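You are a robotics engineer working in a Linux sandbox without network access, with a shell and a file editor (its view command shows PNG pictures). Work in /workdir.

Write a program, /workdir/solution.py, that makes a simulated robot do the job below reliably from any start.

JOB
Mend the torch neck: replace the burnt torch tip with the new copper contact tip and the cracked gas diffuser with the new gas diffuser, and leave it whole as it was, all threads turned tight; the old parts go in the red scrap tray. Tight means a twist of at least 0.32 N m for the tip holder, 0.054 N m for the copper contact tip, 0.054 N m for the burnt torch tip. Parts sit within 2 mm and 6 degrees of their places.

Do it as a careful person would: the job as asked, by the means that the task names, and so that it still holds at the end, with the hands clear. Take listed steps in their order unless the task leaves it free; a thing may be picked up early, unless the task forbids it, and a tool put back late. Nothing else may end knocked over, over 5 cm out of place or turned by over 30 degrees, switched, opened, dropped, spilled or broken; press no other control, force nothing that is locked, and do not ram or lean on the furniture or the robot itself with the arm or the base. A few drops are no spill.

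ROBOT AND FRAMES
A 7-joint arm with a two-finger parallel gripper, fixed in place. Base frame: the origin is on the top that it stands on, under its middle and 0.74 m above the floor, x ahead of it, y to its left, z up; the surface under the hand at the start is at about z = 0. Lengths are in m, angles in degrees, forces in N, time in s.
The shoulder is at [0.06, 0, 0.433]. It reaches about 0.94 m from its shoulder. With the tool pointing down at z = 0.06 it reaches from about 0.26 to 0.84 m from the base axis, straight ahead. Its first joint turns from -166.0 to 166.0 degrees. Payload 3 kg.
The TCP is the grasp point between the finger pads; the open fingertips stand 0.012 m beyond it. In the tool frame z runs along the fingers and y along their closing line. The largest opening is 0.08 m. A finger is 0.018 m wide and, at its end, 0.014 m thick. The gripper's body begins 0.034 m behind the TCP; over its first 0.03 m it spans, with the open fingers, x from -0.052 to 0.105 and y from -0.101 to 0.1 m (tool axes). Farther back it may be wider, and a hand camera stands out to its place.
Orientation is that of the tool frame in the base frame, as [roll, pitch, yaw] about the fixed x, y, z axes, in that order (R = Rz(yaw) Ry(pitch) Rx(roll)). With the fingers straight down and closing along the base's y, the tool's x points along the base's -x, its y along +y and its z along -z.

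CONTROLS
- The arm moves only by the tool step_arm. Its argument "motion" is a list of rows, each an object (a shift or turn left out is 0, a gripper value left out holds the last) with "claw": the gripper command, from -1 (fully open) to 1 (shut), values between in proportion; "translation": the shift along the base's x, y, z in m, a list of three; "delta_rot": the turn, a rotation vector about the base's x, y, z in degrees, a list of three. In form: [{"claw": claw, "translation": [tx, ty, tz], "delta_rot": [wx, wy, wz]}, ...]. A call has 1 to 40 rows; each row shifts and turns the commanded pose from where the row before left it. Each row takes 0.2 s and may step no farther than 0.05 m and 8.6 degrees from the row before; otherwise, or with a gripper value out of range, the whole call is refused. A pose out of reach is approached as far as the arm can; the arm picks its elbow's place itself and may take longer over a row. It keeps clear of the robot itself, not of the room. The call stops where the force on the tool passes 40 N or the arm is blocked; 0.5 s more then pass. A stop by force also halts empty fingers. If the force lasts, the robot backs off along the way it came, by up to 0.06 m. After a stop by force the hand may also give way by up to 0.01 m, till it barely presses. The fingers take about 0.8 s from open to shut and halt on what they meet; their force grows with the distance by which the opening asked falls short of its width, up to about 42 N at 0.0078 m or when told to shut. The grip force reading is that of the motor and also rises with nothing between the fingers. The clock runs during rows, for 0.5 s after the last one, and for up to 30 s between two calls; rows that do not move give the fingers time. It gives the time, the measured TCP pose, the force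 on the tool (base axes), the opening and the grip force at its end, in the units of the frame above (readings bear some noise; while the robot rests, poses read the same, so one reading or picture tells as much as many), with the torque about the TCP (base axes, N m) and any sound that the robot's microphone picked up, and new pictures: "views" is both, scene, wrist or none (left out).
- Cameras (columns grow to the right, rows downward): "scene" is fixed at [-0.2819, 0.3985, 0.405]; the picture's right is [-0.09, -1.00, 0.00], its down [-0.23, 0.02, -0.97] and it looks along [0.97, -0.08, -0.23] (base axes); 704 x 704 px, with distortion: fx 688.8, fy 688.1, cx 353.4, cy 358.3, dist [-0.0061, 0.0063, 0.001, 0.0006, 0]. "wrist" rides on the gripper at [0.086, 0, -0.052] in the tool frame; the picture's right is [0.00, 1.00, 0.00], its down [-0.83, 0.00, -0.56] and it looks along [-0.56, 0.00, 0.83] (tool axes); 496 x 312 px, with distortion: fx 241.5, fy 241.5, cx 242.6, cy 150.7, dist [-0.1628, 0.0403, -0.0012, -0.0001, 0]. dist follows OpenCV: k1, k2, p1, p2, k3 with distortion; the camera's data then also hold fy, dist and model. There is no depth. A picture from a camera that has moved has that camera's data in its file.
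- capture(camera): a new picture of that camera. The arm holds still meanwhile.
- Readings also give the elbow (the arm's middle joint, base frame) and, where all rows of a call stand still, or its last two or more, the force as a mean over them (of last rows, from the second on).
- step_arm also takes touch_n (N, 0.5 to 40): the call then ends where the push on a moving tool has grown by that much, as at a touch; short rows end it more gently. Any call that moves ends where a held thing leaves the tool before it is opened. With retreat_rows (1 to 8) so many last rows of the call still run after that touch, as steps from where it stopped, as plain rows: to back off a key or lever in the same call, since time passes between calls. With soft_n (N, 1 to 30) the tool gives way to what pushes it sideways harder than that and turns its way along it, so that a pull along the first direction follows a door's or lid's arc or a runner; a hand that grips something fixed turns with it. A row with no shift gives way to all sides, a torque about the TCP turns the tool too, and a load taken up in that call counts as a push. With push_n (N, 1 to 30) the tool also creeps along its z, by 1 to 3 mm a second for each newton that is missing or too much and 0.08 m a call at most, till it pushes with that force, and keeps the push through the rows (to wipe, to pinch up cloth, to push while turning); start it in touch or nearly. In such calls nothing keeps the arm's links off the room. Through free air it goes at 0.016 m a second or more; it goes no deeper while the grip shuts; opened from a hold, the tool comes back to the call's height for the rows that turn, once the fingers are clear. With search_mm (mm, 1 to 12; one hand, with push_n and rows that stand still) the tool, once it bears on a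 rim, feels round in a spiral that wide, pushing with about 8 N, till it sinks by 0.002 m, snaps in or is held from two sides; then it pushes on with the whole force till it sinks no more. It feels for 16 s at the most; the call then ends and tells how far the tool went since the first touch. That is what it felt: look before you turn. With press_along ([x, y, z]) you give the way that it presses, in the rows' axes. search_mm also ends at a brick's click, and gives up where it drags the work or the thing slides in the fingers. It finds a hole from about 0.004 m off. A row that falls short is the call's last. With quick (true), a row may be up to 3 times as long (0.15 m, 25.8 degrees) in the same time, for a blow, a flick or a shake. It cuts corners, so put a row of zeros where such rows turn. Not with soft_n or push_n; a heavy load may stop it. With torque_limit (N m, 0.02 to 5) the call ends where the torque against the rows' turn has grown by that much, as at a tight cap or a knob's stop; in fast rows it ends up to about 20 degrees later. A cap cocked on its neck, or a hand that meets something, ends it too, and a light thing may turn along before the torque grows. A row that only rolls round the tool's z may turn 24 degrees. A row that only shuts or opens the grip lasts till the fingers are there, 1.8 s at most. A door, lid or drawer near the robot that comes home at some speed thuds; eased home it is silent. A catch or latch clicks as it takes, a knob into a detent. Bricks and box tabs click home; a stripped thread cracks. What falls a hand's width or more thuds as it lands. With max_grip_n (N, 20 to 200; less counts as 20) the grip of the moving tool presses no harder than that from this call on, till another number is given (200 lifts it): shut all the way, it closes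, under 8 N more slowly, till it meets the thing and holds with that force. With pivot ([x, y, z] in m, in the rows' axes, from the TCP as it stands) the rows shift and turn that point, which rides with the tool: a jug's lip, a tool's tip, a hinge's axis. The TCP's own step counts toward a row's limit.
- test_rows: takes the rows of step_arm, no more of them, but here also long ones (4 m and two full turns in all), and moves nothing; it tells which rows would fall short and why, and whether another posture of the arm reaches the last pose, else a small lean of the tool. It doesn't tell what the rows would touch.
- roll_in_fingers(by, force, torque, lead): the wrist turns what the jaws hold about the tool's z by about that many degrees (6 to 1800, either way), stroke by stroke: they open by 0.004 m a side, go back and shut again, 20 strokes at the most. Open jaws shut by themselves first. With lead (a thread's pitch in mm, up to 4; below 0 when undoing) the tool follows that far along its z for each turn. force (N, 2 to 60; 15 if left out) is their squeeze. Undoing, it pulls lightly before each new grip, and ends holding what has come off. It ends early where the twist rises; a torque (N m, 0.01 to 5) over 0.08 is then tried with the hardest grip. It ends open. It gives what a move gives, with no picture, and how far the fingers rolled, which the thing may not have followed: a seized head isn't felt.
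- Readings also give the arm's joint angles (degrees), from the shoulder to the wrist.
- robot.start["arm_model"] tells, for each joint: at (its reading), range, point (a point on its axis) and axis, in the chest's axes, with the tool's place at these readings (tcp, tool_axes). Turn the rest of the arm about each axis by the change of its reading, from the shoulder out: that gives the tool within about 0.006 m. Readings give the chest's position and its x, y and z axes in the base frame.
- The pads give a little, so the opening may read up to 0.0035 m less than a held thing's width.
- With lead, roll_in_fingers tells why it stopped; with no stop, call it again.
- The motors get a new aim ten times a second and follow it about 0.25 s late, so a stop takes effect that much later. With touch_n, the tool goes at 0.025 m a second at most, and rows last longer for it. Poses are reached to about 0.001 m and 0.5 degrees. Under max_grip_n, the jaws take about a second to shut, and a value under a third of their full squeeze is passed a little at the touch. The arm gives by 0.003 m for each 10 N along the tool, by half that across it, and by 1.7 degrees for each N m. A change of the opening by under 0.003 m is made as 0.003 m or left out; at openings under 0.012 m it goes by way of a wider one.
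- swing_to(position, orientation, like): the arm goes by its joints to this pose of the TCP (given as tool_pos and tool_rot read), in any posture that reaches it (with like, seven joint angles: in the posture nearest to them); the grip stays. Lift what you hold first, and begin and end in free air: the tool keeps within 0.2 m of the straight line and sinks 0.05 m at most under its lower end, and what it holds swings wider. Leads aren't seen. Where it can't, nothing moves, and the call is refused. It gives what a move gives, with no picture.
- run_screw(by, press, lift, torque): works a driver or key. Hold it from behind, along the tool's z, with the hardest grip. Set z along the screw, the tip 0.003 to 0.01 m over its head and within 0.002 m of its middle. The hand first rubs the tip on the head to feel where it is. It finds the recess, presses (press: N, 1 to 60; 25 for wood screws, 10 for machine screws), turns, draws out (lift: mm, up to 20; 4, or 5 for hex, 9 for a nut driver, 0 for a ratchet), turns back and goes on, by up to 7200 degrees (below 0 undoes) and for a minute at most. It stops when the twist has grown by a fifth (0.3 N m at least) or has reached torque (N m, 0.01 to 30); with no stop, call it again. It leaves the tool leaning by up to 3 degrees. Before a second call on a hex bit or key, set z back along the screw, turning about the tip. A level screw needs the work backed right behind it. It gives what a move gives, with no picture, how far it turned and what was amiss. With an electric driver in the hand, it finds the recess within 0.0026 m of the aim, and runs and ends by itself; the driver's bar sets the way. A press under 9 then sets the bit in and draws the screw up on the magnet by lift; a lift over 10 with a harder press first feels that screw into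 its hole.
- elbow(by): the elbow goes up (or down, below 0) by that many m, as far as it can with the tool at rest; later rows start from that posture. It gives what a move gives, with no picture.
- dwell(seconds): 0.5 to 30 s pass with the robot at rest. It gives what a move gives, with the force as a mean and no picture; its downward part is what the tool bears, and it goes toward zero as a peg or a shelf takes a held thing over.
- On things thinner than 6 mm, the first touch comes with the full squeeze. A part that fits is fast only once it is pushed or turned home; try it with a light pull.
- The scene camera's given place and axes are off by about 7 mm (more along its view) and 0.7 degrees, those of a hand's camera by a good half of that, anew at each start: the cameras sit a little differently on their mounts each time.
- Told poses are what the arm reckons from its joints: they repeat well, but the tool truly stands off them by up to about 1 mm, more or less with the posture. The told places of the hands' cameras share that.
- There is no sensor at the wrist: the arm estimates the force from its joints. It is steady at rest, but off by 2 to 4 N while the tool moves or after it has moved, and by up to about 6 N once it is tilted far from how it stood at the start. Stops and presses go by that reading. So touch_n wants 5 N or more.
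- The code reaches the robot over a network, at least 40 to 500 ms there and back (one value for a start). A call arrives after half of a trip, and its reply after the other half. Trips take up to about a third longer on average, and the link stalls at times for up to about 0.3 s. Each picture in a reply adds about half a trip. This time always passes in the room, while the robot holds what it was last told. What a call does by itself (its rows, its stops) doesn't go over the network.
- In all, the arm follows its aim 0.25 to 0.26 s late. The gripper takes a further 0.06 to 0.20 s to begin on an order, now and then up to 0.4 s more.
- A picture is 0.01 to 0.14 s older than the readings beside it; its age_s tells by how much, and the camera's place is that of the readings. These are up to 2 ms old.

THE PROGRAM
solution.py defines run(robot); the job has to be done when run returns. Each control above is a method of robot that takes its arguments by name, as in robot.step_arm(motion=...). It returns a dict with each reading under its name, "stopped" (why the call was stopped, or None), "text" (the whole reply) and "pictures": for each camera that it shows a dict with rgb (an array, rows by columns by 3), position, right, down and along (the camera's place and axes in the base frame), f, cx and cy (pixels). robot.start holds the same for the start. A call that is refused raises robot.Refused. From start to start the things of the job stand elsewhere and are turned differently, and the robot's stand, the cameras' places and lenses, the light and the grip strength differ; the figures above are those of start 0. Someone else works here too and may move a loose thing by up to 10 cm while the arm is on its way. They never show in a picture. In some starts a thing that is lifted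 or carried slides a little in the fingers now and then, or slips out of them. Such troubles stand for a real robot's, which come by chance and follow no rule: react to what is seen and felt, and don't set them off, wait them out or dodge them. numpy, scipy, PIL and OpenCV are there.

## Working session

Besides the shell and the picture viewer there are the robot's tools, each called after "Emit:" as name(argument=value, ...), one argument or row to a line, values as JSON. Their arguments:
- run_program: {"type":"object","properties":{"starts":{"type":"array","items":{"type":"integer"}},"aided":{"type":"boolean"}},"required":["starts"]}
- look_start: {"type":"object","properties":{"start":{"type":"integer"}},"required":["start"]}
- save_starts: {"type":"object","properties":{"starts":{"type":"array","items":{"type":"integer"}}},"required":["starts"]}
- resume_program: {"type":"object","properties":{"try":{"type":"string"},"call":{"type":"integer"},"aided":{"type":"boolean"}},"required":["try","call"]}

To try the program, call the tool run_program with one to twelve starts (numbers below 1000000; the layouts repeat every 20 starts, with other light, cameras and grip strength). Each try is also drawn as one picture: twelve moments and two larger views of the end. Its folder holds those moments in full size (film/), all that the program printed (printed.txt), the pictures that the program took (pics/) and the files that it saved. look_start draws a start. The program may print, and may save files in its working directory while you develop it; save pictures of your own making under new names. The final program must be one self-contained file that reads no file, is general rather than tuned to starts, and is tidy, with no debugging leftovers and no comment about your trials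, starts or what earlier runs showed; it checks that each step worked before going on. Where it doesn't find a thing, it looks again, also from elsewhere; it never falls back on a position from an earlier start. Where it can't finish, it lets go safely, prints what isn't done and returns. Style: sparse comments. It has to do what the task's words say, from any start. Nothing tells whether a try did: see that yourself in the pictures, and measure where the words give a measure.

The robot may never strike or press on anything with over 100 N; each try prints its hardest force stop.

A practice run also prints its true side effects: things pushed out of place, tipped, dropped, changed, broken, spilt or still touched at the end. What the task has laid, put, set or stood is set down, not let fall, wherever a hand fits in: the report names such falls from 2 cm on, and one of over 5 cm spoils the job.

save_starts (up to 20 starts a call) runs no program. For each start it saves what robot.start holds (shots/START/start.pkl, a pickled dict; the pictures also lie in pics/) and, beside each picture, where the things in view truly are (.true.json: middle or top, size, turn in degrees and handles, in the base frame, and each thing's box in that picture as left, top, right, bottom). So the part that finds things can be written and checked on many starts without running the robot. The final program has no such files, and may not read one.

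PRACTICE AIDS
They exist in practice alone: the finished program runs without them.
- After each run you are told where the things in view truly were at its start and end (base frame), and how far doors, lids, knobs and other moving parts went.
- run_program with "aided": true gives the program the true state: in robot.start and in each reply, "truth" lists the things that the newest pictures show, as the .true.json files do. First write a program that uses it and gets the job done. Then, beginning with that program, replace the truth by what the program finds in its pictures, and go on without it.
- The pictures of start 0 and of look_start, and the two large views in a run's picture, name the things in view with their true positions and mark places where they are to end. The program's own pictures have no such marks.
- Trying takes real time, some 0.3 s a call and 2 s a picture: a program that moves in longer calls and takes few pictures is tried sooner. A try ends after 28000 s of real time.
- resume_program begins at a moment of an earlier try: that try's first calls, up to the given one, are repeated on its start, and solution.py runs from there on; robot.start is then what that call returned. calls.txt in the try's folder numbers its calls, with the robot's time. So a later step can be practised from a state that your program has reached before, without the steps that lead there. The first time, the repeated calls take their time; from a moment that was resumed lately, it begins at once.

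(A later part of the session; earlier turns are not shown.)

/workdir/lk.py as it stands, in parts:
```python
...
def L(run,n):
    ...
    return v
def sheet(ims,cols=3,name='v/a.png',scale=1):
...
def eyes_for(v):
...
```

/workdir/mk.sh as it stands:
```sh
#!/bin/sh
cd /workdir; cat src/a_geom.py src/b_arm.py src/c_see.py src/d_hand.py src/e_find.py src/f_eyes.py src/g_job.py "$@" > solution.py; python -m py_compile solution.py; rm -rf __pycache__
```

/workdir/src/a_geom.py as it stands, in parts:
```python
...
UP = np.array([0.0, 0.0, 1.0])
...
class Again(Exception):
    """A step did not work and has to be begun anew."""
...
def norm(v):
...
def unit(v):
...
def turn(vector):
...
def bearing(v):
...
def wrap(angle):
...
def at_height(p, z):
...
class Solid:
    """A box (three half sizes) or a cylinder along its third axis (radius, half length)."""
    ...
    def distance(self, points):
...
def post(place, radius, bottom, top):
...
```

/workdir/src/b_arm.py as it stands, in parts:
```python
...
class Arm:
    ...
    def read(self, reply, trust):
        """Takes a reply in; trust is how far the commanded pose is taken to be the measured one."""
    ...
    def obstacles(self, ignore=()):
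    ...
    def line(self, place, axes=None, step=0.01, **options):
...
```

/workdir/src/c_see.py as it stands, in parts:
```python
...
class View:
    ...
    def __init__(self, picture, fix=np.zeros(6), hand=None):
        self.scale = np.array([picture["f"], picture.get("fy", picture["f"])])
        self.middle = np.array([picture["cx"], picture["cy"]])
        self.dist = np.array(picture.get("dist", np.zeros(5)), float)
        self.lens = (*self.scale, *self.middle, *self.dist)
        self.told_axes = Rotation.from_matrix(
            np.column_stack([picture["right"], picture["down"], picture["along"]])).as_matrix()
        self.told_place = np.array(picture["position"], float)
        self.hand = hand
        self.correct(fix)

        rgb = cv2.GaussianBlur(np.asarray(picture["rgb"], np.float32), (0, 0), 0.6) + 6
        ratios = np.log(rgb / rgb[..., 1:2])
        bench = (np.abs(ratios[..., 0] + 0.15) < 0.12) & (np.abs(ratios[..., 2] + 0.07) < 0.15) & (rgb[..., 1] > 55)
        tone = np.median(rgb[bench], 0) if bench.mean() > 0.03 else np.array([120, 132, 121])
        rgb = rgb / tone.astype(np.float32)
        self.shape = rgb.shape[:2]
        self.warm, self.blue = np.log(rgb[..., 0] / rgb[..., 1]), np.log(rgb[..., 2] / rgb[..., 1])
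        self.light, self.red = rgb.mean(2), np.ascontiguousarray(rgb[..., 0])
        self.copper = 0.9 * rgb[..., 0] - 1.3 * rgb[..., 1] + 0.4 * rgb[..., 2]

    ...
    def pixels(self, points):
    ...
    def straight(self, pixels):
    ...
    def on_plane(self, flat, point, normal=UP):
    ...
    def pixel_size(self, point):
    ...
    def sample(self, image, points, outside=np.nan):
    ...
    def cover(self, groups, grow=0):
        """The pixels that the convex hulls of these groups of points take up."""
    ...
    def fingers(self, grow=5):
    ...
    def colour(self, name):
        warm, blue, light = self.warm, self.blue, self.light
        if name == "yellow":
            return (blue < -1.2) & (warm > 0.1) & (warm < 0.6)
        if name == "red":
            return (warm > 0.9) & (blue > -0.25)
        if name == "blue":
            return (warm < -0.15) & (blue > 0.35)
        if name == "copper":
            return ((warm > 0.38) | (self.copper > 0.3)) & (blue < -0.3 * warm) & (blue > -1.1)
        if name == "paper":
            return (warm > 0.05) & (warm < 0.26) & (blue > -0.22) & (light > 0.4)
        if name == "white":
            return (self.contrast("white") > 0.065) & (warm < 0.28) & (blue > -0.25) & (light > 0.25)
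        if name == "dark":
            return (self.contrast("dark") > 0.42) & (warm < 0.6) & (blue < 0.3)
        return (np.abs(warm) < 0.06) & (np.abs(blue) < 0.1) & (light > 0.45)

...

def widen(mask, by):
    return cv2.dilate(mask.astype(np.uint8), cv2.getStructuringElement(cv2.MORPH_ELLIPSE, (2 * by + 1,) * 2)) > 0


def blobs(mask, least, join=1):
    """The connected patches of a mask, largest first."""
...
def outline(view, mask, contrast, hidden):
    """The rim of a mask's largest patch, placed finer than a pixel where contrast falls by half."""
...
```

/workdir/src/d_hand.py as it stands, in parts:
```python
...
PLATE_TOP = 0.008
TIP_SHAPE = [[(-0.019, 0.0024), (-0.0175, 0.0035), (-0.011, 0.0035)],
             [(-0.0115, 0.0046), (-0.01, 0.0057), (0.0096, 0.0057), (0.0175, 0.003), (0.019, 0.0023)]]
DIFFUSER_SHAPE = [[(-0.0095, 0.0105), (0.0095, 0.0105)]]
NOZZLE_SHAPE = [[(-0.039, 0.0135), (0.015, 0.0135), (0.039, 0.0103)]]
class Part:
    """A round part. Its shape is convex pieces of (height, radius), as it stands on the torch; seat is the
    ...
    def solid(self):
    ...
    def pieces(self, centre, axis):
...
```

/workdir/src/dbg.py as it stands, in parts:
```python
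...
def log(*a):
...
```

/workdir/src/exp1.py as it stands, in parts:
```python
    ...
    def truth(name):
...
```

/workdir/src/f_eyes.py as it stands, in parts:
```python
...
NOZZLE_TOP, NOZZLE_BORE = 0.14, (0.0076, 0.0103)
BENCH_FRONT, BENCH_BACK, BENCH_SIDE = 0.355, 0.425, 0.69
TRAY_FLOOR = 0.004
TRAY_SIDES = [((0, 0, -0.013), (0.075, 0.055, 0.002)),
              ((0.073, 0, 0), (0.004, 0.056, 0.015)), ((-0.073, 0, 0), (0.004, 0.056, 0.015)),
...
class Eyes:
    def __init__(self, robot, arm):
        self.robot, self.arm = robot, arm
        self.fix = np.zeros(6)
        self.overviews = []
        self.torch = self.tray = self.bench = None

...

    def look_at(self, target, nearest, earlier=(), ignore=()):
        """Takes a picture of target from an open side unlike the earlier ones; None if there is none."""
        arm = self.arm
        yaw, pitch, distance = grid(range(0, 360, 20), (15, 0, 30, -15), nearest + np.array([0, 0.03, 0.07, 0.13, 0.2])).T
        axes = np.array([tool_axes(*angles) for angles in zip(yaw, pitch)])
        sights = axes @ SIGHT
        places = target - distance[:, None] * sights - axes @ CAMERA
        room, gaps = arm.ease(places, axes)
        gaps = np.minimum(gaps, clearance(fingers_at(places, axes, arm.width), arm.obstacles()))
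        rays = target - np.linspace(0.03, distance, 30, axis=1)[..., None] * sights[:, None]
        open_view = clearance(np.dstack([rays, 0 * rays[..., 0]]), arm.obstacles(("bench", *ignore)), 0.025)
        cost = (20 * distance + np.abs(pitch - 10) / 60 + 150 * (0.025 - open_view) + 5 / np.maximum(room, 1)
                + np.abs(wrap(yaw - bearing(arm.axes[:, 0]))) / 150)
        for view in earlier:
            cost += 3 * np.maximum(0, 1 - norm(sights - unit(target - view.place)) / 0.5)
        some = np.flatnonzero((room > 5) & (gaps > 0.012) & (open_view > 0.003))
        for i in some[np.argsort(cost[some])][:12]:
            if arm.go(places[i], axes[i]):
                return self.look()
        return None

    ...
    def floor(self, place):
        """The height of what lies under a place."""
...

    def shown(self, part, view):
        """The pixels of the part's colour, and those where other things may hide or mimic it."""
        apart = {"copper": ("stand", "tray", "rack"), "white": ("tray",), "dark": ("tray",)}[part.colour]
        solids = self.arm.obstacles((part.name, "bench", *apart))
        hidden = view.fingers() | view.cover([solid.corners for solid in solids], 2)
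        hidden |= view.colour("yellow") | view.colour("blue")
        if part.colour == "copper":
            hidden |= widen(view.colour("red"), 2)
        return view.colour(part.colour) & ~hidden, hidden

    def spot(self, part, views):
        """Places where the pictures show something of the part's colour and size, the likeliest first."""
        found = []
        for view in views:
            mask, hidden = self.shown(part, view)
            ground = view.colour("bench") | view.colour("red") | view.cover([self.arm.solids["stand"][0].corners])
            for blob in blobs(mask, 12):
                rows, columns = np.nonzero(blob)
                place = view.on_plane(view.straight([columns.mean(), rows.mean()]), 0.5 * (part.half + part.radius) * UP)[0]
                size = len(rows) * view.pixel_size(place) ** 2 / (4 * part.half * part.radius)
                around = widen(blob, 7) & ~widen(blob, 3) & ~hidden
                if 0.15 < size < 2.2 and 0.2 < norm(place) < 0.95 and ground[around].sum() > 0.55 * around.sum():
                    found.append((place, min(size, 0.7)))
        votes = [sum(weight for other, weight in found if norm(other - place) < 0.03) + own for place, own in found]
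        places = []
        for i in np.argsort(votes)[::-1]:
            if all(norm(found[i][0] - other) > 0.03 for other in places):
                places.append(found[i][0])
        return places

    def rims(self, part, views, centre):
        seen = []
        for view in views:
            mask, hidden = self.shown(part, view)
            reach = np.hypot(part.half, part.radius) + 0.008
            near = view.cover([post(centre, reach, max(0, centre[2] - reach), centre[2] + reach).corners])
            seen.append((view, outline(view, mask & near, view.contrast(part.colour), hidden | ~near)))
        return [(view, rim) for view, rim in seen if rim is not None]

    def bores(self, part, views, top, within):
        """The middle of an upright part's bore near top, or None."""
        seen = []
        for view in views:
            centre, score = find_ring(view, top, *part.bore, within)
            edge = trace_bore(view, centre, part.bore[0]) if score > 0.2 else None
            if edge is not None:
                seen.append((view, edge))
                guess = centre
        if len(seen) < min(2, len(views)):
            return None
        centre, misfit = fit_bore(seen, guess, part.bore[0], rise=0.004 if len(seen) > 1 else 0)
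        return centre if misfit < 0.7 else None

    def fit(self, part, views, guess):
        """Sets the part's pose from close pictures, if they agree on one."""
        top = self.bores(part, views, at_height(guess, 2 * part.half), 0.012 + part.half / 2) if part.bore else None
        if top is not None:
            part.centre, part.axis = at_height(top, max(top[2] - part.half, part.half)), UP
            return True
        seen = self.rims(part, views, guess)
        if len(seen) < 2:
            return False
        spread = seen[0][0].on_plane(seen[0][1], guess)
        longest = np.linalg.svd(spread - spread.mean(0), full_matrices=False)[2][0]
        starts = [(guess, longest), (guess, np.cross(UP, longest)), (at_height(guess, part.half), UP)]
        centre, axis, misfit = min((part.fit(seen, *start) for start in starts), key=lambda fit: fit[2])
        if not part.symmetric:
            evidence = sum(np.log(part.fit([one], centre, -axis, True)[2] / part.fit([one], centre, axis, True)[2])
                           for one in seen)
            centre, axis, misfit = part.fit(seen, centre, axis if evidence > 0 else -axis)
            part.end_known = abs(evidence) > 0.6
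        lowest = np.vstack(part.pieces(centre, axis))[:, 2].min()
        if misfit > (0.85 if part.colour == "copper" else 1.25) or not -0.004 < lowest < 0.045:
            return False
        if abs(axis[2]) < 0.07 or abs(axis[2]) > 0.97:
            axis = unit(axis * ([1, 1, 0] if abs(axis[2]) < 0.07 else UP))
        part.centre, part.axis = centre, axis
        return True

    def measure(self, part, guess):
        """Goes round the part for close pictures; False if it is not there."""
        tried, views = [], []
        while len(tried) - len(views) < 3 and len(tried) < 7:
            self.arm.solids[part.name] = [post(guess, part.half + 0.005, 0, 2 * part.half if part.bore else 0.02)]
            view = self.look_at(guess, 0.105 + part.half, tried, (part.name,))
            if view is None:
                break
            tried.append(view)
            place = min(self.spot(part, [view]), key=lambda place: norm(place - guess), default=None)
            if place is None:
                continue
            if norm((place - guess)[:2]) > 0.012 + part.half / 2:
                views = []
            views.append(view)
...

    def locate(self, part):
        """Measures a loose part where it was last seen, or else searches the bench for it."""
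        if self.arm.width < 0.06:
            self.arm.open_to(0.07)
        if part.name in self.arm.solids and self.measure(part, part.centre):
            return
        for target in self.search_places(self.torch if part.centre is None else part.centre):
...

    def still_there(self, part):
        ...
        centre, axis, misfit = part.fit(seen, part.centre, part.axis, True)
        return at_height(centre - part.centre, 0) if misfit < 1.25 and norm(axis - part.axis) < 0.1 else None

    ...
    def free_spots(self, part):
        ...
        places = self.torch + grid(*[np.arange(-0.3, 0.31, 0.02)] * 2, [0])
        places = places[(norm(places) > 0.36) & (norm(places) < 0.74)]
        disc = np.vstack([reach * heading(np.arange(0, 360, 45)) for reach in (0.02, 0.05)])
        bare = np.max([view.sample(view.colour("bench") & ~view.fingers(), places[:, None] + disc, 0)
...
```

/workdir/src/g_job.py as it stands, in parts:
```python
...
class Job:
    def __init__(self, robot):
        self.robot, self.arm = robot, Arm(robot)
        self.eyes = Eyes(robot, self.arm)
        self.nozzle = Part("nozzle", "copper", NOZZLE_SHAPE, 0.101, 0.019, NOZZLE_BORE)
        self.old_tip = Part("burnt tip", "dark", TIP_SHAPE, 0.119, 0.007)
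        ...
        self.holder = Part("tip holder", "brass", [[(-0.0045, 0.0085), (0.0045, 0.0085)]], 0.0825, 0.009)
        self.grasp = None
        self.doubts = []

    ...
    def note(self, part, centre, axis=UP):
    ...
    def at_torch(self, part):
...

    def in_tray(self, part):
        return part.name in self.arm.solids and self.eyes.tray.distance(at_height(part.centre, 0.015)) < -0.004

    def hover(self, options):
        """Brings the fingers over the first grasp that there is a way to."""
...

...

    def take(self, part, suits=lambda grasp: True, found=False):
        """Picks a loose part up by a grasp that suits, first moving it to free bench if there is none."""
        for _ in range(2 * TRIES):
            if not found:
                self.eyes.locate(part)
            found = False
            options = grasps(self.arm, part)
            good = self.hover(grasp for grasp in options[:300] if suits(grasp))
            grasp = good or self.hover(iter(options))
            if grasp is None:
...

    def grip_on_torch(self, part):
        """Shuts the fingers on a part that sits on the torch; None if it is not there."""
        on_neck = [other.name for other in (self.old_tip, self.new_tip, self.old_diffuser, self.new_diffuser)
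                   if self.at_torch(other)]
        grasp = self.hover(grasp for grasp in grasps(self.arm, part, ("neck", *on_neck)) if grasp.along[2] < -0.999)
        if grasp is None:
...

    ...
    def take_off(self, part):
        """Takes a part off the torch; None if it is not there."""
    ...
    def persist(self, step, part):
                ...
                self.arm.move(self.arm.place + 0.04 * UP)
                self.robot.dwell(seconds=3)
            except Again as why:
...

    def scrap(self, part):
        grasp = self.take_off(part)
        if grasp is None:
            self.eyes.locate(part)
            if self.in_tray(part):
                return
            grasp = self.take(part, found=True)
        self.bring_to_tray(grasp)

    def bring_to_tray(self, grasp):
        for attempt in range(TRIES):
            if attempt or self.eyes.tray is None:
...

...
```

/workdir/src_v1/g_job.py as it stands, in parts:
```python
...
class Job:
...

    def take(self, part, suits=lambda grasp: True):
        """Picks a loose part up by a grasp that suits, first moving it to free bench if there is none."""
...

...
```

View /workdir/v/a.png

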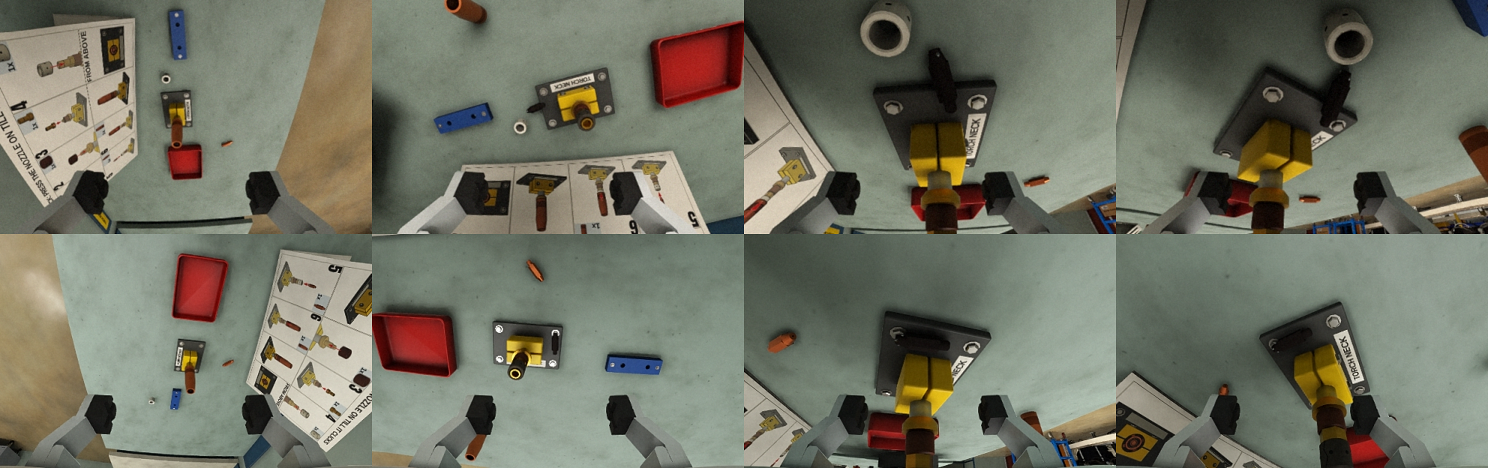

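Emit:
run_program(
  starts=[10,11],
  aided=true,
)

```text
start 10: the program crashed; ended at 295 s after 101 calls; force stops 0; side effects: none; picture: runs/018_start10/film.png
truly, at the start (base frame, m): new gas diffuser middle [0.734, 0.131, 0.01], turned -143.0 degrees; copper contact tip middle [0.593, -0.122, 0.006], turned 114.0 degrees; copper torch nozzle middle [0.6, 0.05, 0.101], turned 0.0 degrees; scrap top [0.39, 0.04, 0.004], turned 0.0 degrees; torch leaflet middle [0.605, 0.317, 0.133], turned -17.0 degrees
truly, at the end (base frame, m): neck insulator middle [0.6, 0.05, 0.07], turned 0.0 degrees; new gas diffuser middle [0.734, 0.131, 0.01], turned -143.0 degrees; tip holder middle [0.6, 0.05, 0.093], turned 0.0 degrees; copper contact tip middle [0.593, -0.122, 0.006], turned 114.0 degrees; copper torch nozzle middle [0.46, -0.151, 0.039], turned 60.0 degrees; burnt torch tip middle [0.361, 0.041, 0.023], turned 20.0 degrees; cracked gas diffuser middle [0.486, -0.257, 0.01], turned 164.0 degrees; scrap top [0.39, 0.04, 0.004], turned 0.0 degrees; red scrap tray middle [0.39, 0.04, 0.015], turned 0.0 degrees
Traceback (most recent call last):
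  File "solution.py", line 1638, in run
    pl,ax=job.carry(job.choose(pl,ax) or job.choose(pl+0.03*UP,ax),0.02); a.line(pl); a.open_to(0.04); a.move(a.place+0.06*UP); robot.dwell(seconds=12)
          ~~~~~~~~~^^^^^^^^^^^^^^^^^^^^^^^^^^^^^^^^^^^^^^^^^^^^^^^^^^^^^
  File "solution.py", line 1288, in carry
    raise Failed("there was no clear way for the hand")
<run_path>.Failed: there was no clear way for the hand

start 11: the program crashed; ended at 292 s after 109 calls; force stops 0; side effects: tn diffuser worn is still touched; picture: runs/018_start11/film.png
truly, at the start (base frame, m): new gas diffuser middle [0.755, 0.092, 0.01], turned -40.0 degrees; copper contact tip middle [0.487, -0.133, 0.006], turned 117.0 degrees; copper torch nozzle middle [0.55, 0.05, 0.101], turned 0.0 degrees; burnt torch tip middle [0.55, 0.05, 0.119], turned 0.0 degrees; scrap top [0.34, 0.04, 0.004], turned 0.0 degrees; torch leaflet middle [0.577, 0.339, 0.133], turned 1.0 degrees; red scrap tray middle [0.34, 0.04, 0.015], turned 0.0 degrees
truly, at the end (base frame, m): neck insulator middle [0.55, 0.05, 0.07], turned 0.0 degrees; new gas diffuser middle [0.755, 0.092, 0.01], turned -40.0 degrees; tip holder middle [0.55, 0.05, 0.093], turned 0.0 degrees; copper contact tip middle [0.487, -0.133, 0.006], turned 117.0 degrees; copper torch nozzle middle [0.69, -0.13, 0.039], turned 60.0 degrees; burnt torch tip middle [0.372, 0.041, 0.023], turned 30.0 degrees; cracked gas diffuser middle [0.41, -0.251, 0.05], turned 150.0 degrees; scrap top [0.34, 0.04, 0.004], turned 0.0 degrees; red scrap tray middle [0.34, 0.04, 0.015], turned 0.0 degrees
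Traceback (most recent call last):
  File "solution.py", line 1638, in run
    pl,ax=job.carry(job.choose(pl,ax) or job.choose(pl+0.03*UP,ax),0.02); a.line(pl); a.open_to(0.04); a.move(a.place+0.06*UP); robot.dwell(seconds=12)
          ~~~~~~~~~^^^^^^^^^^^^^^^^^^^^^^^^^^^^^^^^^^^^^^^^^^^^^^^^^^^^^
  File "solution.py", line 1288, in carry
    raise Failed("there was no clear way for the hand")
<run_path>.Failed: there was no clear way for the hand
```

```bash
cd /workdir && for r in 018_start10 018_start11; do grep -A16 "### dif" runs/$r/log.txt | grep "look " | cut -c1-10 | tr '\n' ' '; grep "TRUE odif" runs/$r/log.txt | tail -4 | cut -c1-70; done; python3 - <<'E'
from lk import *
import glob
S=[('017_start8',16,'burnt torch tip'),('017_start9',17,'burnt torch tip'),('017_start9',19,'burnt torch tip'),('016_start6',16,'burnt torch tip'),('016_start7',17,'burnt torch tip'),('018_start10',17,'cracked gas diffuser'),('018_start10',18,'cracked gas diffuser'),('018_start11',18,'cracked gas diffuser')]
ims=[[],[],[]]
for r,n,name in S:
    v=L(r,n); c=v.pixels(np.array(v.truth[name]['centre']))
    cr=lambda im: cv2.resize(cv2.getRectSubPix(im.astype(np.float32),(90,90),tuple(c)),None,fx=2,fy=2)
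    ims[0].append(np.clip(255*(cr(v.rgb)/255)**0.6,0,255).astype(np.uint8))
    ims[1].append(cv2.applyColorMap(np.clip(255*(np.log(cr(v.light))+2.3)/2.5,0,255).astype(np.uint8),cv2.COLORMAP_TURBO)[...,::-1])
    ims[2].append(cv2.applyColorMap(np.clip(255*(cr(cv2.GaussianBlur(v.warm-v.blue*0.5,(0,0),1.2))+.1)/.6,0,255).astype(np.uint8),cv2.COLORMAP_TURBO)[...,::-1])
sheet(sum(ims,[]),8)
E
```

```text
  look 16    look 17    look 18    look 19       TRUE odif [0.6, 0.05, 0.097] yaw 0.0 tilt 0
     TRUE odif [0.58, -0.251, 0.01] yaw 170.0 tilt 0
     TRUE odif [0.486, -0.257, 0.01] yaw 164.0 tilt 0
  look 16    look 17    look 18    look 19       TRUE odif [0.55, 0.05, 0.097] yaw 0.0 tilt 0
     TRUE odif [0.411, -0.251, 0.01] yaw 150.0 tilt 0
     TRUE odif [0.41, -0.25, 0.01] yaw 150.0 tilt 0
     TRUE odif [0.41, -0.251, 0.05] yaw 150.0 tilt 0 inhand err [-0.8 Traceback (most recent call last):
  File "<stdin>", line 6, in <module>
KeyError: 'cracked gas diffuser'
```

View /workdir/v/a.png

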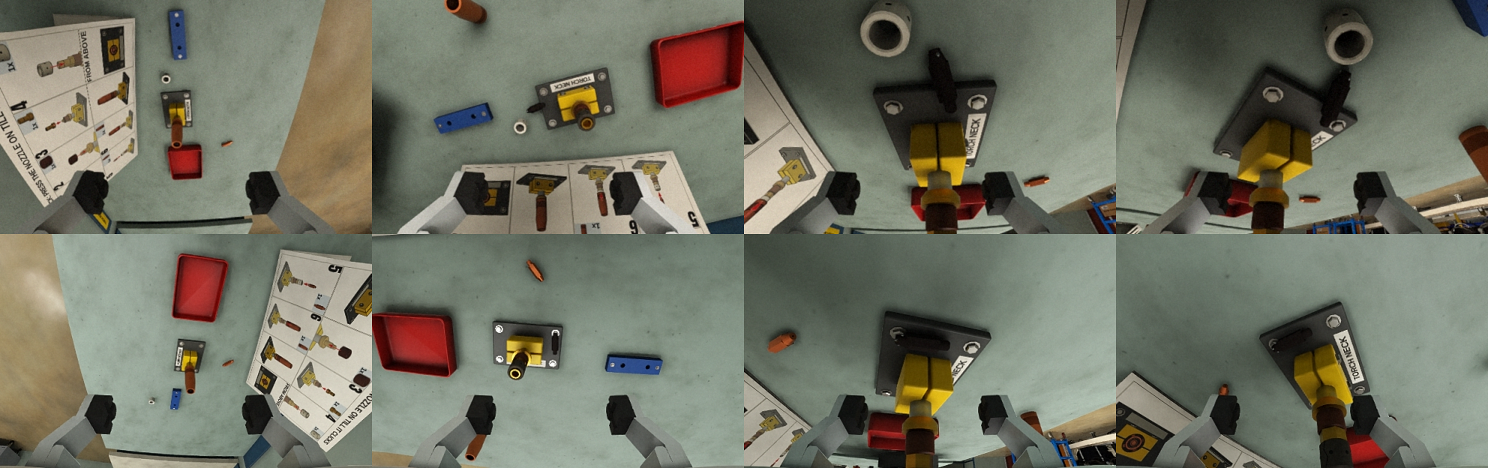

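```bash
cd /workdir && python3 - <<'E'
from lk import *
import glob
S=[('017_start8',16,'burnt torch tip'),('017_start9',17,'burnt torch tip'),('017_start9',19,'burnt torch tip'),('016_start6',16,'burnt torch tip'),('016_start7',17,'burnt torch tip')]+[(r,n,'cracked gas diffuser') for r in ('018_start11','018_start10') for n in (17,18,19)]
ims=[[],[],[]]
for r,n,name in S:
    v=L(r,n)
    if name not in v.truth or len(ims[0])==8: continue
    c=v.pixels(np.array(v.truth[name]['centre']))
    cr=lambda im: cv2.resize(cv2.getRectSubPix(im.astype(np.float32),(90,90),tuple(c)),None,fx=2,fy=2)
    ims[0].append(np.clip(255*(cr(v.rgb)/255)**0.6,0,255).astype(np.uint8))
    ims[1].append(cv2.applyColorMap(np.clip(255*(np.log(cr(v.light))+2.3)/2.5,0,255).astype(np.uint8),cv2.COLORMAP_TURBO)[...,::-1])
    ims[2].append(cv2.applyColorMap(np.clip(255*(cr(cv2.GaussianBlur(v.warm-v.blue*0.5,(0,0),1.2))+.1)/.6,0,255).astype(np.uint8),cv2.COLORMAP_TURBO)[...,::-1])
sheet(sum(ims,[]),8)
E
```

```text
(no output)
```

View /workdir/v/a.png

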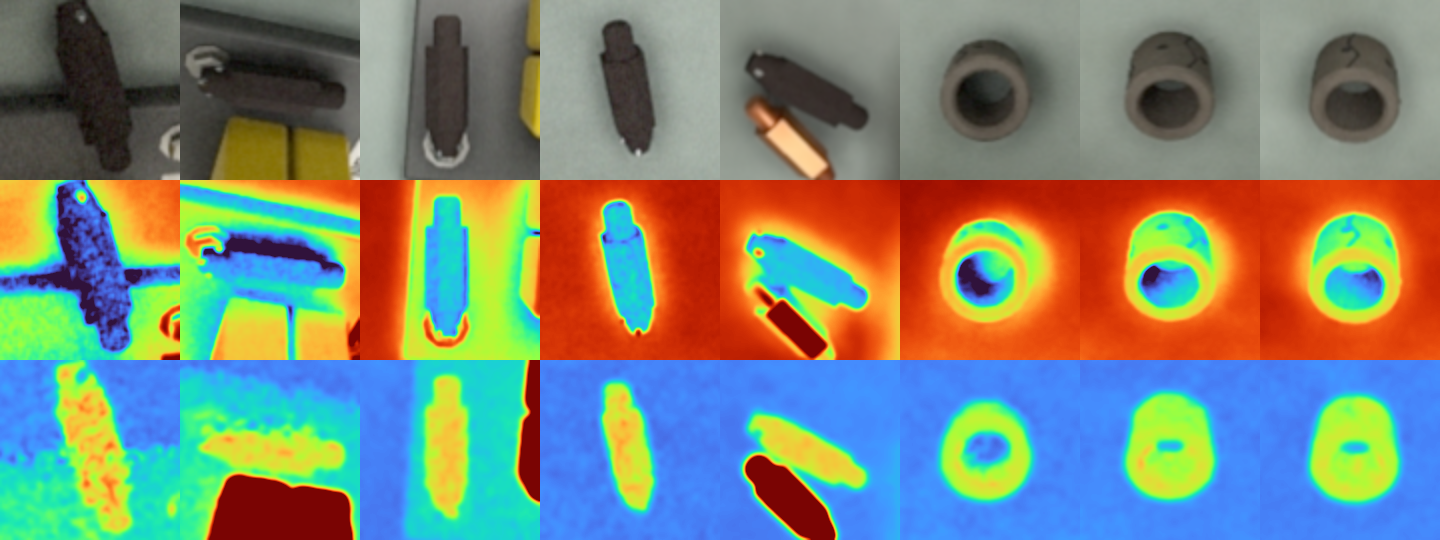

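```bash
cd /workdir && python3 - <<'E'
from lk import *
ims=[]
for r,n,yaw in (('017_start9',16,45),('017_start9',19,45),('017_start8',18,-135)):
    v=L(r,n); t=v.state[0]; R=turn(yaw*UP)
    ys,xs=np.mgrid[0:300,0:420]
    P=t+np.dstack([(xs-210)/3000,(150-ys)/3000,0*xs+.008])@R.T
    im=np.dstack([v.sample(v.rgb[...,k],P,0) for k in range(3)]).astype(np.uint8).copy()
    for x in range(-60,61,20): cv2.line(im,(210+3*x,0),(210+3*x,300),(0,255,255),1)
    for y in range(-40,41,20): cv2.line(im,(0,150-3*y),(420,150-3*y),(0,255,255),1)
    ims.append(im)
sheet(ims,3)
E
```

```text
(no output)
```

View /workdir/v/a.png

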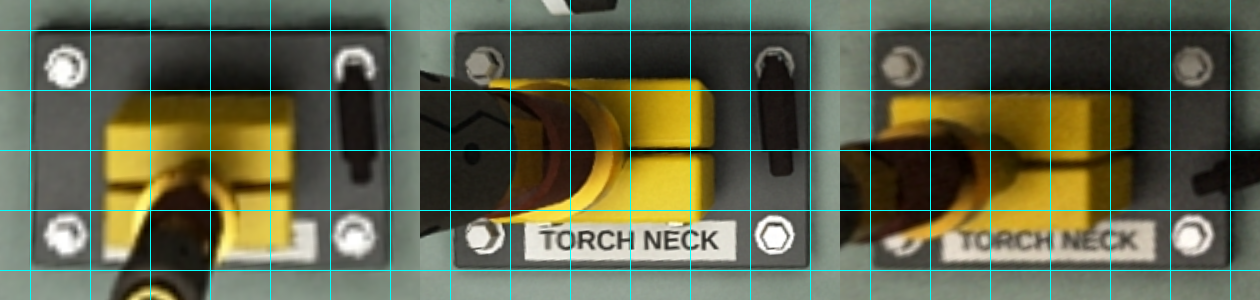

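```bash
cd /workdir && python3 - <<'E'
p='src/c_see.py'; s=open(p).read()
s=s.replace('''        self.copper = 0.9 * rgb''','''        self.tan = cv2.GaussianBlur(self.warm - 0.5 * self.blue, (0, 0), 1.1)
        self.copper = 0.9 * rgb''')
a=s.index('        if name == "white":\n            return (self.contrast'); b=s.index('def widen(')
s=s[:a]+'''        if name == "brown":
            return (self.tan > 0.19) & (light < 0.8)
        return (np.abs(warm) < 0.06) & (np.abs(blue) < 0.1) & (light > 0.45)


'''+s[b:]
open(p,'w').write(s)

p='src/f_eyes.py'; s=open(p).read()
s=s.replace('''    def __init__(self, robot, arm):
        self.robot, self.arm = robot, arm
''','''    def __init__(self, robot, arm, parts):
        self.robot, self.arm, self.parts = robot, arm, parts
''')
s=s.replace("def look_at(self, target, nearest, earlier=(), ignore=()):","def look_at(self, target, nearest, earlier=(), ignore=(), steep=False):")
s=s.replace('''        cost = (20 * distance + np.abs(pitch - 10) / 60 + 150 * (0.025 - open_view) + 5 / np.maximum(room, 1)
                + np.abs(wrap(yaw - bearing(arm.axes[:, 0]))) / 150)
''','''        cost = (20 * distance + np.abs(pitch - 10) / 60 + 150 * (0.025 - open_view) + 5 / np.maximum(room, 1)
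                + np.abs(wrap(yaw - bearing(arm.axes[:, 0]))) / 150 + steep * np.abs(pitch - 30) / 8)
''')
a=s.index('    def shown(self'); b=s.index('    def bores(self')
s=s[:a]+'''    def shown(self, part, view):
        """The pixels that look like the part, those where other things hide or mimic it, and how it stands out."""
        unlike = [other.name for other in self.parts if other is part or other.colour != part.colour]
        solids = self.arm.obstacles(("bench", "stand", "tray", "rack", *unlike))
        hidden = view.fingers() | view.cover([solid.corners for solid in solids], 2)
        hidden |= view.colour("yellow") | view.colour("blue") | widen(view.colour("red"), 2)
        if part.colour == "copper":
            return view.colour("copper") & ~hidden, hidden, view.copper / (view.light + 0.5)
        plate, block = self.arm.solids["stand"]
        hidden |= widen(view.tan > 0.55, 3) | view.cover([s.corners for s in [block] + self.arm.solids["rack"]], 3)
        if part.colour == "brown":
            return view.colour("brown") & ~hidden, hidden, view.tan
        marks = [Solid(place, half).corners for place, half in PLATE_MARKS]
        hidden |= view.cover([self.torch + mark @ self.bench.axes.T for mark in marks], 2)
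        on_plate = view.cover([plate.corners], 3)
        plain = np.median(view.light[on_plate & ~hidden]) if (on_plate & ~hidden).any() else 1
        contrast = np.where(on_plate, 0.12 * (view.light / plain - 1), cv2.GaussianBlur(view.warm, (0, 0), 1.0))
        white = (contrast > 0.065) & (view.warm > 0.04) & (view.warm < 0.28) & (view.blue > -0.25) & (view.light > 0.25)
        return white & ~hidden, hidden, contrast

    def spot(self, part, views):
        """Places where the pictures show something of the part's colour and size, the likeliest first."""
        found = []
        for view in views:
            mask, hidden, _ = self.shown(part, view)
            ground = view.colour("bench") | view.cover([self.arm.solids["stand"][0].corners])
            for blob in blobs(mask, 12):
                rows, columns = np.nonzero(blob)
                place = view.on_plane(view.straight([columns.mean(), rows.mean()]), 0.5 * (part.half + part.radius) * UP)[0]
                size = len(rows) * view.pixel_size(place) ** 2 / (4 * part.half * part.radius)
                around = widen(blob, 7) & ~widen(blob, 3) & ~hidden
                if (0.15 < size < 2.2 and 0.2 < norm(place) < 0.95 and self.bench.distance(place) < 0
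                        and ground[around].sum() > 0.55 * around.sum() > 0):
                    found.append((place, min(size, 0.7)))
        votes = [sum(weight for other, weight in found if norm(other - place) < 0.03) + own for place, own in found]
        places = []
        for i in np.argsort(votes)[::-1]:
            if all(norm(found[i][0] - other) > 0.03 for other in places):
                places.append(found[i][0])
        return places

    def spot_in_tray(self, part):
        """Where something as dark and as thick as an old part shows in the tray, or None."""
        view = self.look_at(self.tray.centre, 0.17, ignore=("tray", *[other.name for other in self.parts]), steep=True)
        if view is None:
            return None
        inside = view.cover([self.arm.solids["tray"][0].corners]) & ~view.fingers()
        dark = (inside & (view.warm < 0.7) & (view.warm > 0.1) & (view.light < 0.8)).astype(np.uint8)
        cv2.fillPoly(dark, cv2.findContours(dark, cv2.RETR_EXTERNAL, cv2.CHAIN_APPROX_SIMPLE)[0], 1)
        _, depth, _, pixel = cv2.minMaxLoc(cv2.distanceTransform(dark, cv2.DIST_L2, 5))
        place = view.on_plane(view.straight(pixel), (TRAY_FLOOR + part.radius) * UP)[0]
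        log("in tray", part.name, place, depth * view.pixel_size(place) / part.radius)
        return place if depth * view.pixel_size(place) > 0.72 * part.radius else None

    def rims(self, part, views, centre):
        seen = []
        for view in views:
            mask, hidden, contrast = self.shown(part, view)
            reach = np.hypot(part.half, part.radius) + 0.008
            near = view.cover([post(centre, reach, max(0, centre[2] - reach), centre[2] + reach).corners])
            seen.append((view, outline(view, mask & near, contrast, hidden | ~near)))
        return [(view, rim) for view, rim in seen if rim is not None]

'''+s[b:]
a=s.index('    def fit(self'); b=s.index('    def locate(self')
s=s[:a]+'''    def fit(self, part, views, guess):
        """Sets the part's pose from close pictures, if they agree on one."""
        top = at_height(guess, self.floor(guess) + 2 * part.half)
        top = self.bores(part, views, top, 0.012 + part.half / 2) if part.bore else None
        if top is not None and top[2] > 2 * part.half - 0.004:
            part.centre, part.axis, part.end_known = at_height(top, max(top[2] - part.half, part.half)), UP, True
            return True
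        seen = self.rims(part, views, guess)
        if len(seen) < 2:
            return False
        spread = seen[0][0].on_plane(seen[0][1], guess)
        longest = np.linalg.svd(spread - spread.mean(0), full_matrices=False)[2][0]
        starts = [(guess, turn(angle * UP) @ longest) for angle in ((0, 45, 90, 135) if part.symmetric else (0, 90))]
        starts.append((at_height(guess, part.half), UP))
        centre, axis, misfit = min((part.fit(seen, *start) for start in starts), key=lambda fit: fit[2])
        if not part.symmetric:
            evidence = sum(np.log(part.fit([one], centre, -axis, True)[2] / part.fit([one], centre, axis, True)[2])
                           for one in seen)
            centre, axis, misfit = part.fit(seen, centre, axis if evidence > 0 else -axis)
            part.end_known = abs(evidence) > 0.6

        upright = abs(axis[2]) > 0.7
        plane = UP if upright else 1 - UP
        height = self.floor(centre) + (part.half if upright else part.radius)
        resting = part.fit(seen, at_height(centre, height), unit(axis * plane), True)
        clear = part.colour == "copper"
        log("fit", centre, axis, misfit, "resting", *resting)
        if resting[2] < misfit + (0.1 if clear else 0.25):
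            centre, axis, misfit = at_height(resting[0], height), unit(resting[1] * plane), resting[2]
        if misfit > (0.9 if clear else 1.25) or not -0.004 < np.vstack(part.pieces(centre, axis))[:, 2].min() < 0.045:
            return False
        part.centre, part.axis = centre, UP if part.symmetric and axis[2] < -0.99 else axis
        return True

    def measure(self, part, guess):
        """Goes round the part for close pictures, following it if it rolls; False if it is not there."""
        tried, views, misses = [], [], 0
        while misses < (3 if views else 2) and len(tried) < 9:
            self.arm.solids[part.name] = [post(guess, part.half + 0.005, 0, 2 * part.half if part.bore else 0.02)]
            view = self.look_at(guess, 0.105 + part.half, tried[-4:], (part.name,))
            if view is None:
                break
            tried.append(view)
            place = min(self.spot(part, [view]), key=lambda place: norm(place - guess), default=None)
            if place is None:
                misses += 1
                continue
            if norm((place - guess)[:2]) > 0.012 + part.half / 2:
                views = []
            views.append(view)
            guess = place if len(views) == 1 else (guess + place) / 2
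            if len(views) >= 3 and self.fit(part, views[-3:], guess):
                self.arm.solids[part.name] = [part.solid()]
                return True
        del self.arm.solids[part.name]
        return False

'''+s[b:]
s=s.replace("misfit < 1.25 and norm(axis - part.axis) < 0.1 else None","misfit < 1.3 and norm(axis - part.axis) < 0.2 else None")
s=s.replace('''        places = places[(norm(places) > 0.36) & (norm(places) < 0.74)]
''','''        places = places[(norm(places) > 0.36) & (norm(places) < 0.74) & (self.bench.distance(places) < -0.13)]
''')
s=s.replace('''TRAY_FLOOR = 0.004
''','''PLATE_MARKS = [((0, -0.0305, PLATE_TOP), (0.036, 0.0075, 0.0002))]
PLATE_MARKS += [((x, y, 0.01), (0.0075, 0.002)) for x in (-0.048, 0.048) for y in (-0.028, 0.028)]
TRAY_FLOOR = 0.004
''')
open(p,'w').write(s)

p='src/g_job.py'; s=open(p).read()
s=s.replace('"dark"','"brown"')
s=s.replace('''        self.eyes = Eyes(robot, self.arm)
''','')
s=s.replace('''        self.grasp = None
''','''        self.parts = [self.nozzle, self.old_tip, self.old_diffuser, self.new_diffuser, self.new_tip]
        self.eyes = Eyes(robot, self.arm, self.parts)
        self.grasp = None
''')
a=s.index('    def in_tray(self'); b=s.index('    def hover(')
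s=s[:a]+s[b:]
a=s.index('    def scrap(self'); b=s.index('    def bring_to_tray(')
s=s[:a]+'''    def scrap(self, part):
        grasp = self.take_off(part)
        if grasp is None:
            place = self.eyes.spot_in_tray(part)
            if place is not None:
                return self.note(part, place)
        self.bring_to_tray(grasp or self.take(part))
        if self.eyes.spot_in_tray(part) is None:
            raise Again(f"the {part.name} does not show in the tray")

'''+s[b:]
s=s.replace('''    def take(self, part, suits=lambda grasp: True, found=False):''','''    def take(self, part, suits=lambda grasp: True):''')
s=s.replace('''            if not found:
                self.eyes.locate(part)
            found = False
''','''            self.eyes.locate(part)
            for other in self.parts:
                if other is not part and self.lies_beside(other, part):
                    self.eyes.measure(other, other.centre)
''')
s=s.replace('''    def hover(self''','''    def lies_beside(self, other, part):
        return (other.name in self.arm.solids and not self.at_torch(other) and other.colour != "brown"
                and norm(other.centre - part.centre) < 0.035 + other.half + part.half)

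    def hover(self''')
s=s.replace('''        on_neck = [other.name for other in (self.old_tip, self.new_tip, self.old_diffuser, self.new_diffuser)
                   if self.at_torch(other)]
''','''        on_neck = [other.name for other in self.parts if self.at_torch(other)]
''')
s=s.replace("self.robot.dwell(seconds=3)","self.robot.dwell(seconds=8)")
open(p,'w').write(s)
E
cat > t9.py <<'E'
from lk import *
import sys
NAMES={'burnt tip':'burnt torch tip','cracked diffuser':'cracked gas diffuser','new diffuser':'new gas diffuser','new tip':'copper contact tip','nozzle':'copper torch nozzle'}
def mk(v):
    P=[Part("nozzle", "copper", NOZZLE_SHAPE, 0.101, 0.019, NOZZLE_BORE),Part("burnt tip", "brown", TIP_SHAPE, 0.119, 0.007),Part("new tip", "copper", TIP_SHAPE, 0.119, 0.007),Part("cracked diffuser", "brown", DIFFUSER_SHAPE, 0.0965, 0.004),Part("new diffuser", "white", DIFFUSER_SHAPE, 0.0965, 0.004, (0.007, 0.0105))]
    e=eyes_for(v); e.parts=P; S=e.arm.solids
    if not isinstance(S.get('rack'),list): S['rack']=[]
    ax=S['stand'][0].axes; ax=ax if ax[:,1]@(S['leaflet'][0].centre-e.torch)>0 else ax@turn(180*UP)
    e.bench=Solid(e.torch + ax @ [0, (BENCH_BACK - BENCH_FRONT) / 2, 0],(BENCH_SIDE, (BENCH_BACK + BENCH_FRONT) / 2, 0.3), ax)
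    t=S['tray'][0]; e.tray=Solid(at_height(t.centre,.015),(0.075, 0.055, 0.015),t.axes)
    return e,{p.name:p for p in P}
def test(run,ns,name,far=None):
    vs=[L(run,n) for n in ns]; e,P=mk(vs[-1]); p=P[name]; T=[v.truth[NAMES[name]] for v in vs if NAMES[name] in v.truth][-1]
    c=np.array(T['centre']); print(run,name,c,T['yaw'],T['tilt'])
    print('  spots',[[int(1000*norm((q-c)[:2])) for q in e.spot(p,[v])] for v in vs+([L(run,far)] if far else [])])
    g=[min(e.spot(p,[v]),key=lambda q:norm(q-c),default=c) for v in vs]
    if e.fit(p,vs,np.mean(g,0)): print('  err',1000*(p.centre-c),p.axis,bearing(p.axis).round())
    else: print('  NO FIT')
if __name__=='__main__':
    test('017_start8',(16,17,18),'burnt tip',15); test('017_start9',(17,18,19),'burnt tip',16); test('016_start6',(16,17,18),'burnt tip',15); test('016_start7',(16,17,18),'burnt tip',15)
    test('018_start11',(17,18,19),'cracked diffuser',16); test('014_start2',(24,25,26),'new tip'); test('014_start2',(37,38,39),'nozzle',36); test('014_start2',(17,18,19),'new diffuser')
E
python3 t9.py 2>&1 | cut -c1-200
```

```text
017_start8 burnt tip [0.372 0.309 0.011] -27.0 115
  spots [[], [445, 0, 505], [1], [2]]
fit [0.3716 0.3102 0.0109] [-0.4557 -0.7748 -0.4381] 0.9667355352964194 resting [0.3716 0.3102 0.0109] [-0.4557 -0.775  -0.4379] 0.9667461720833773
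  err [-0.4117  1.1822 -5.3   ] [-0.5069 -0.862  -0.    ] -120.0
017_start9 burnt tip [0.38  0.537 0.014] 49.0 90
  spots [[1], [0], [1], [0]]
fit [0.3813 0.5371 0.015 ] [-0.7577  0.6515  0.0379] 0.7949699905319539 resting [0.3813 0.5371 0.0149] [-0.758   0.6514  0.0318] 0.7946568634823837
  err [ 1.2733  0.0542 -0.3   ] [-0.7584  0.6518  0.    ] 139.0
016_start6 burnt tip [0.503 0.38  0.006] -142.0 90
  spots [[4], [4], [4], [1]]
fit [0.5028 0.3796 0.0057] [ 0.6318 -0.775  -0.0172] 0.7565810041717025 resting [0.5028 0.3796 0.0057] [ 0.6316 -0.7751 -0.0165] 0.7566296326360561
  err [-0.1869 -0.4125 -0.3   ] [ 0.6317 -0.7752 -0.    ] -51.0
016_start7 burnt tip [0.452 0.233 0.006] 147.0 90
  spots [[3], [3], [1], [2]]
fit [0.4512 0.2334 0.0064] [ 0.5487  0.836  -0.003 ] 0.5903314361110459 resting [0.4512 0.2334 0.0064] [ 0.5485  0.8361 -0.0034] 0.5914682951194022
  err [-0.8225  0.3574 -0.3   ] [ 0.5485  0.8361 -0.    ] 57.0
018_start11 cracked diffuser [ 0.411 -0.251  0.01 ] 150.0 0
  spots [[1], [0], [1], [0]]
fit [ 0.4099 -0.2514  0.0096] [-0.012  -0.0216  0.9997] 0.8771057540871341 resting [ 0.4099 -0.2514  0.0096] [-0.0125 -0.0209  0.9997] 0.8769308681042558
  err [-1.0654 -0.3948 -0.5   ] [-0. -0.  1.] -180.0
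014_start2 new tip [0.502 0.455 0.006] 14.0 90
  spots [[3], [7], [5]]
fit [0.5027 0.4539 0.0069] [-0.9681 -0.2503  0.0085] 0.398831394924828 resting [0.5027 0.4539 0.0069] [-0.9682 -0.2502  0.0083] 0.3987754561314682
  err [ 0.6743 -1.1145 -0.3   ] [-0.9682 -0.2502  0.    ] -166.0
014_start2 nozzle [0.382 0.321 0.014] 48.0 90
  spots [[5], [9], [4], [6]]
fit [0.3817 0.3206 0.0133] [-0.7409  0.6716  0.0045] 0.44524811796332836 resting [0.3817 0.3206 0.0133] [-0.7409  0.6716  0.0044] 0.4452273225544085
  err [-0.2665 -0.363  -0.5   ] [-0.7409  0.6716  0.    ] 138.0
014_start2 new diffuser [0.43  0.607 0.01 ] -55.0 0
  spots [[2, 94], [0], [0]]
  err [ 0.0328 -0.54   -0.5   ] [0. 0. 1.] 0.0
```

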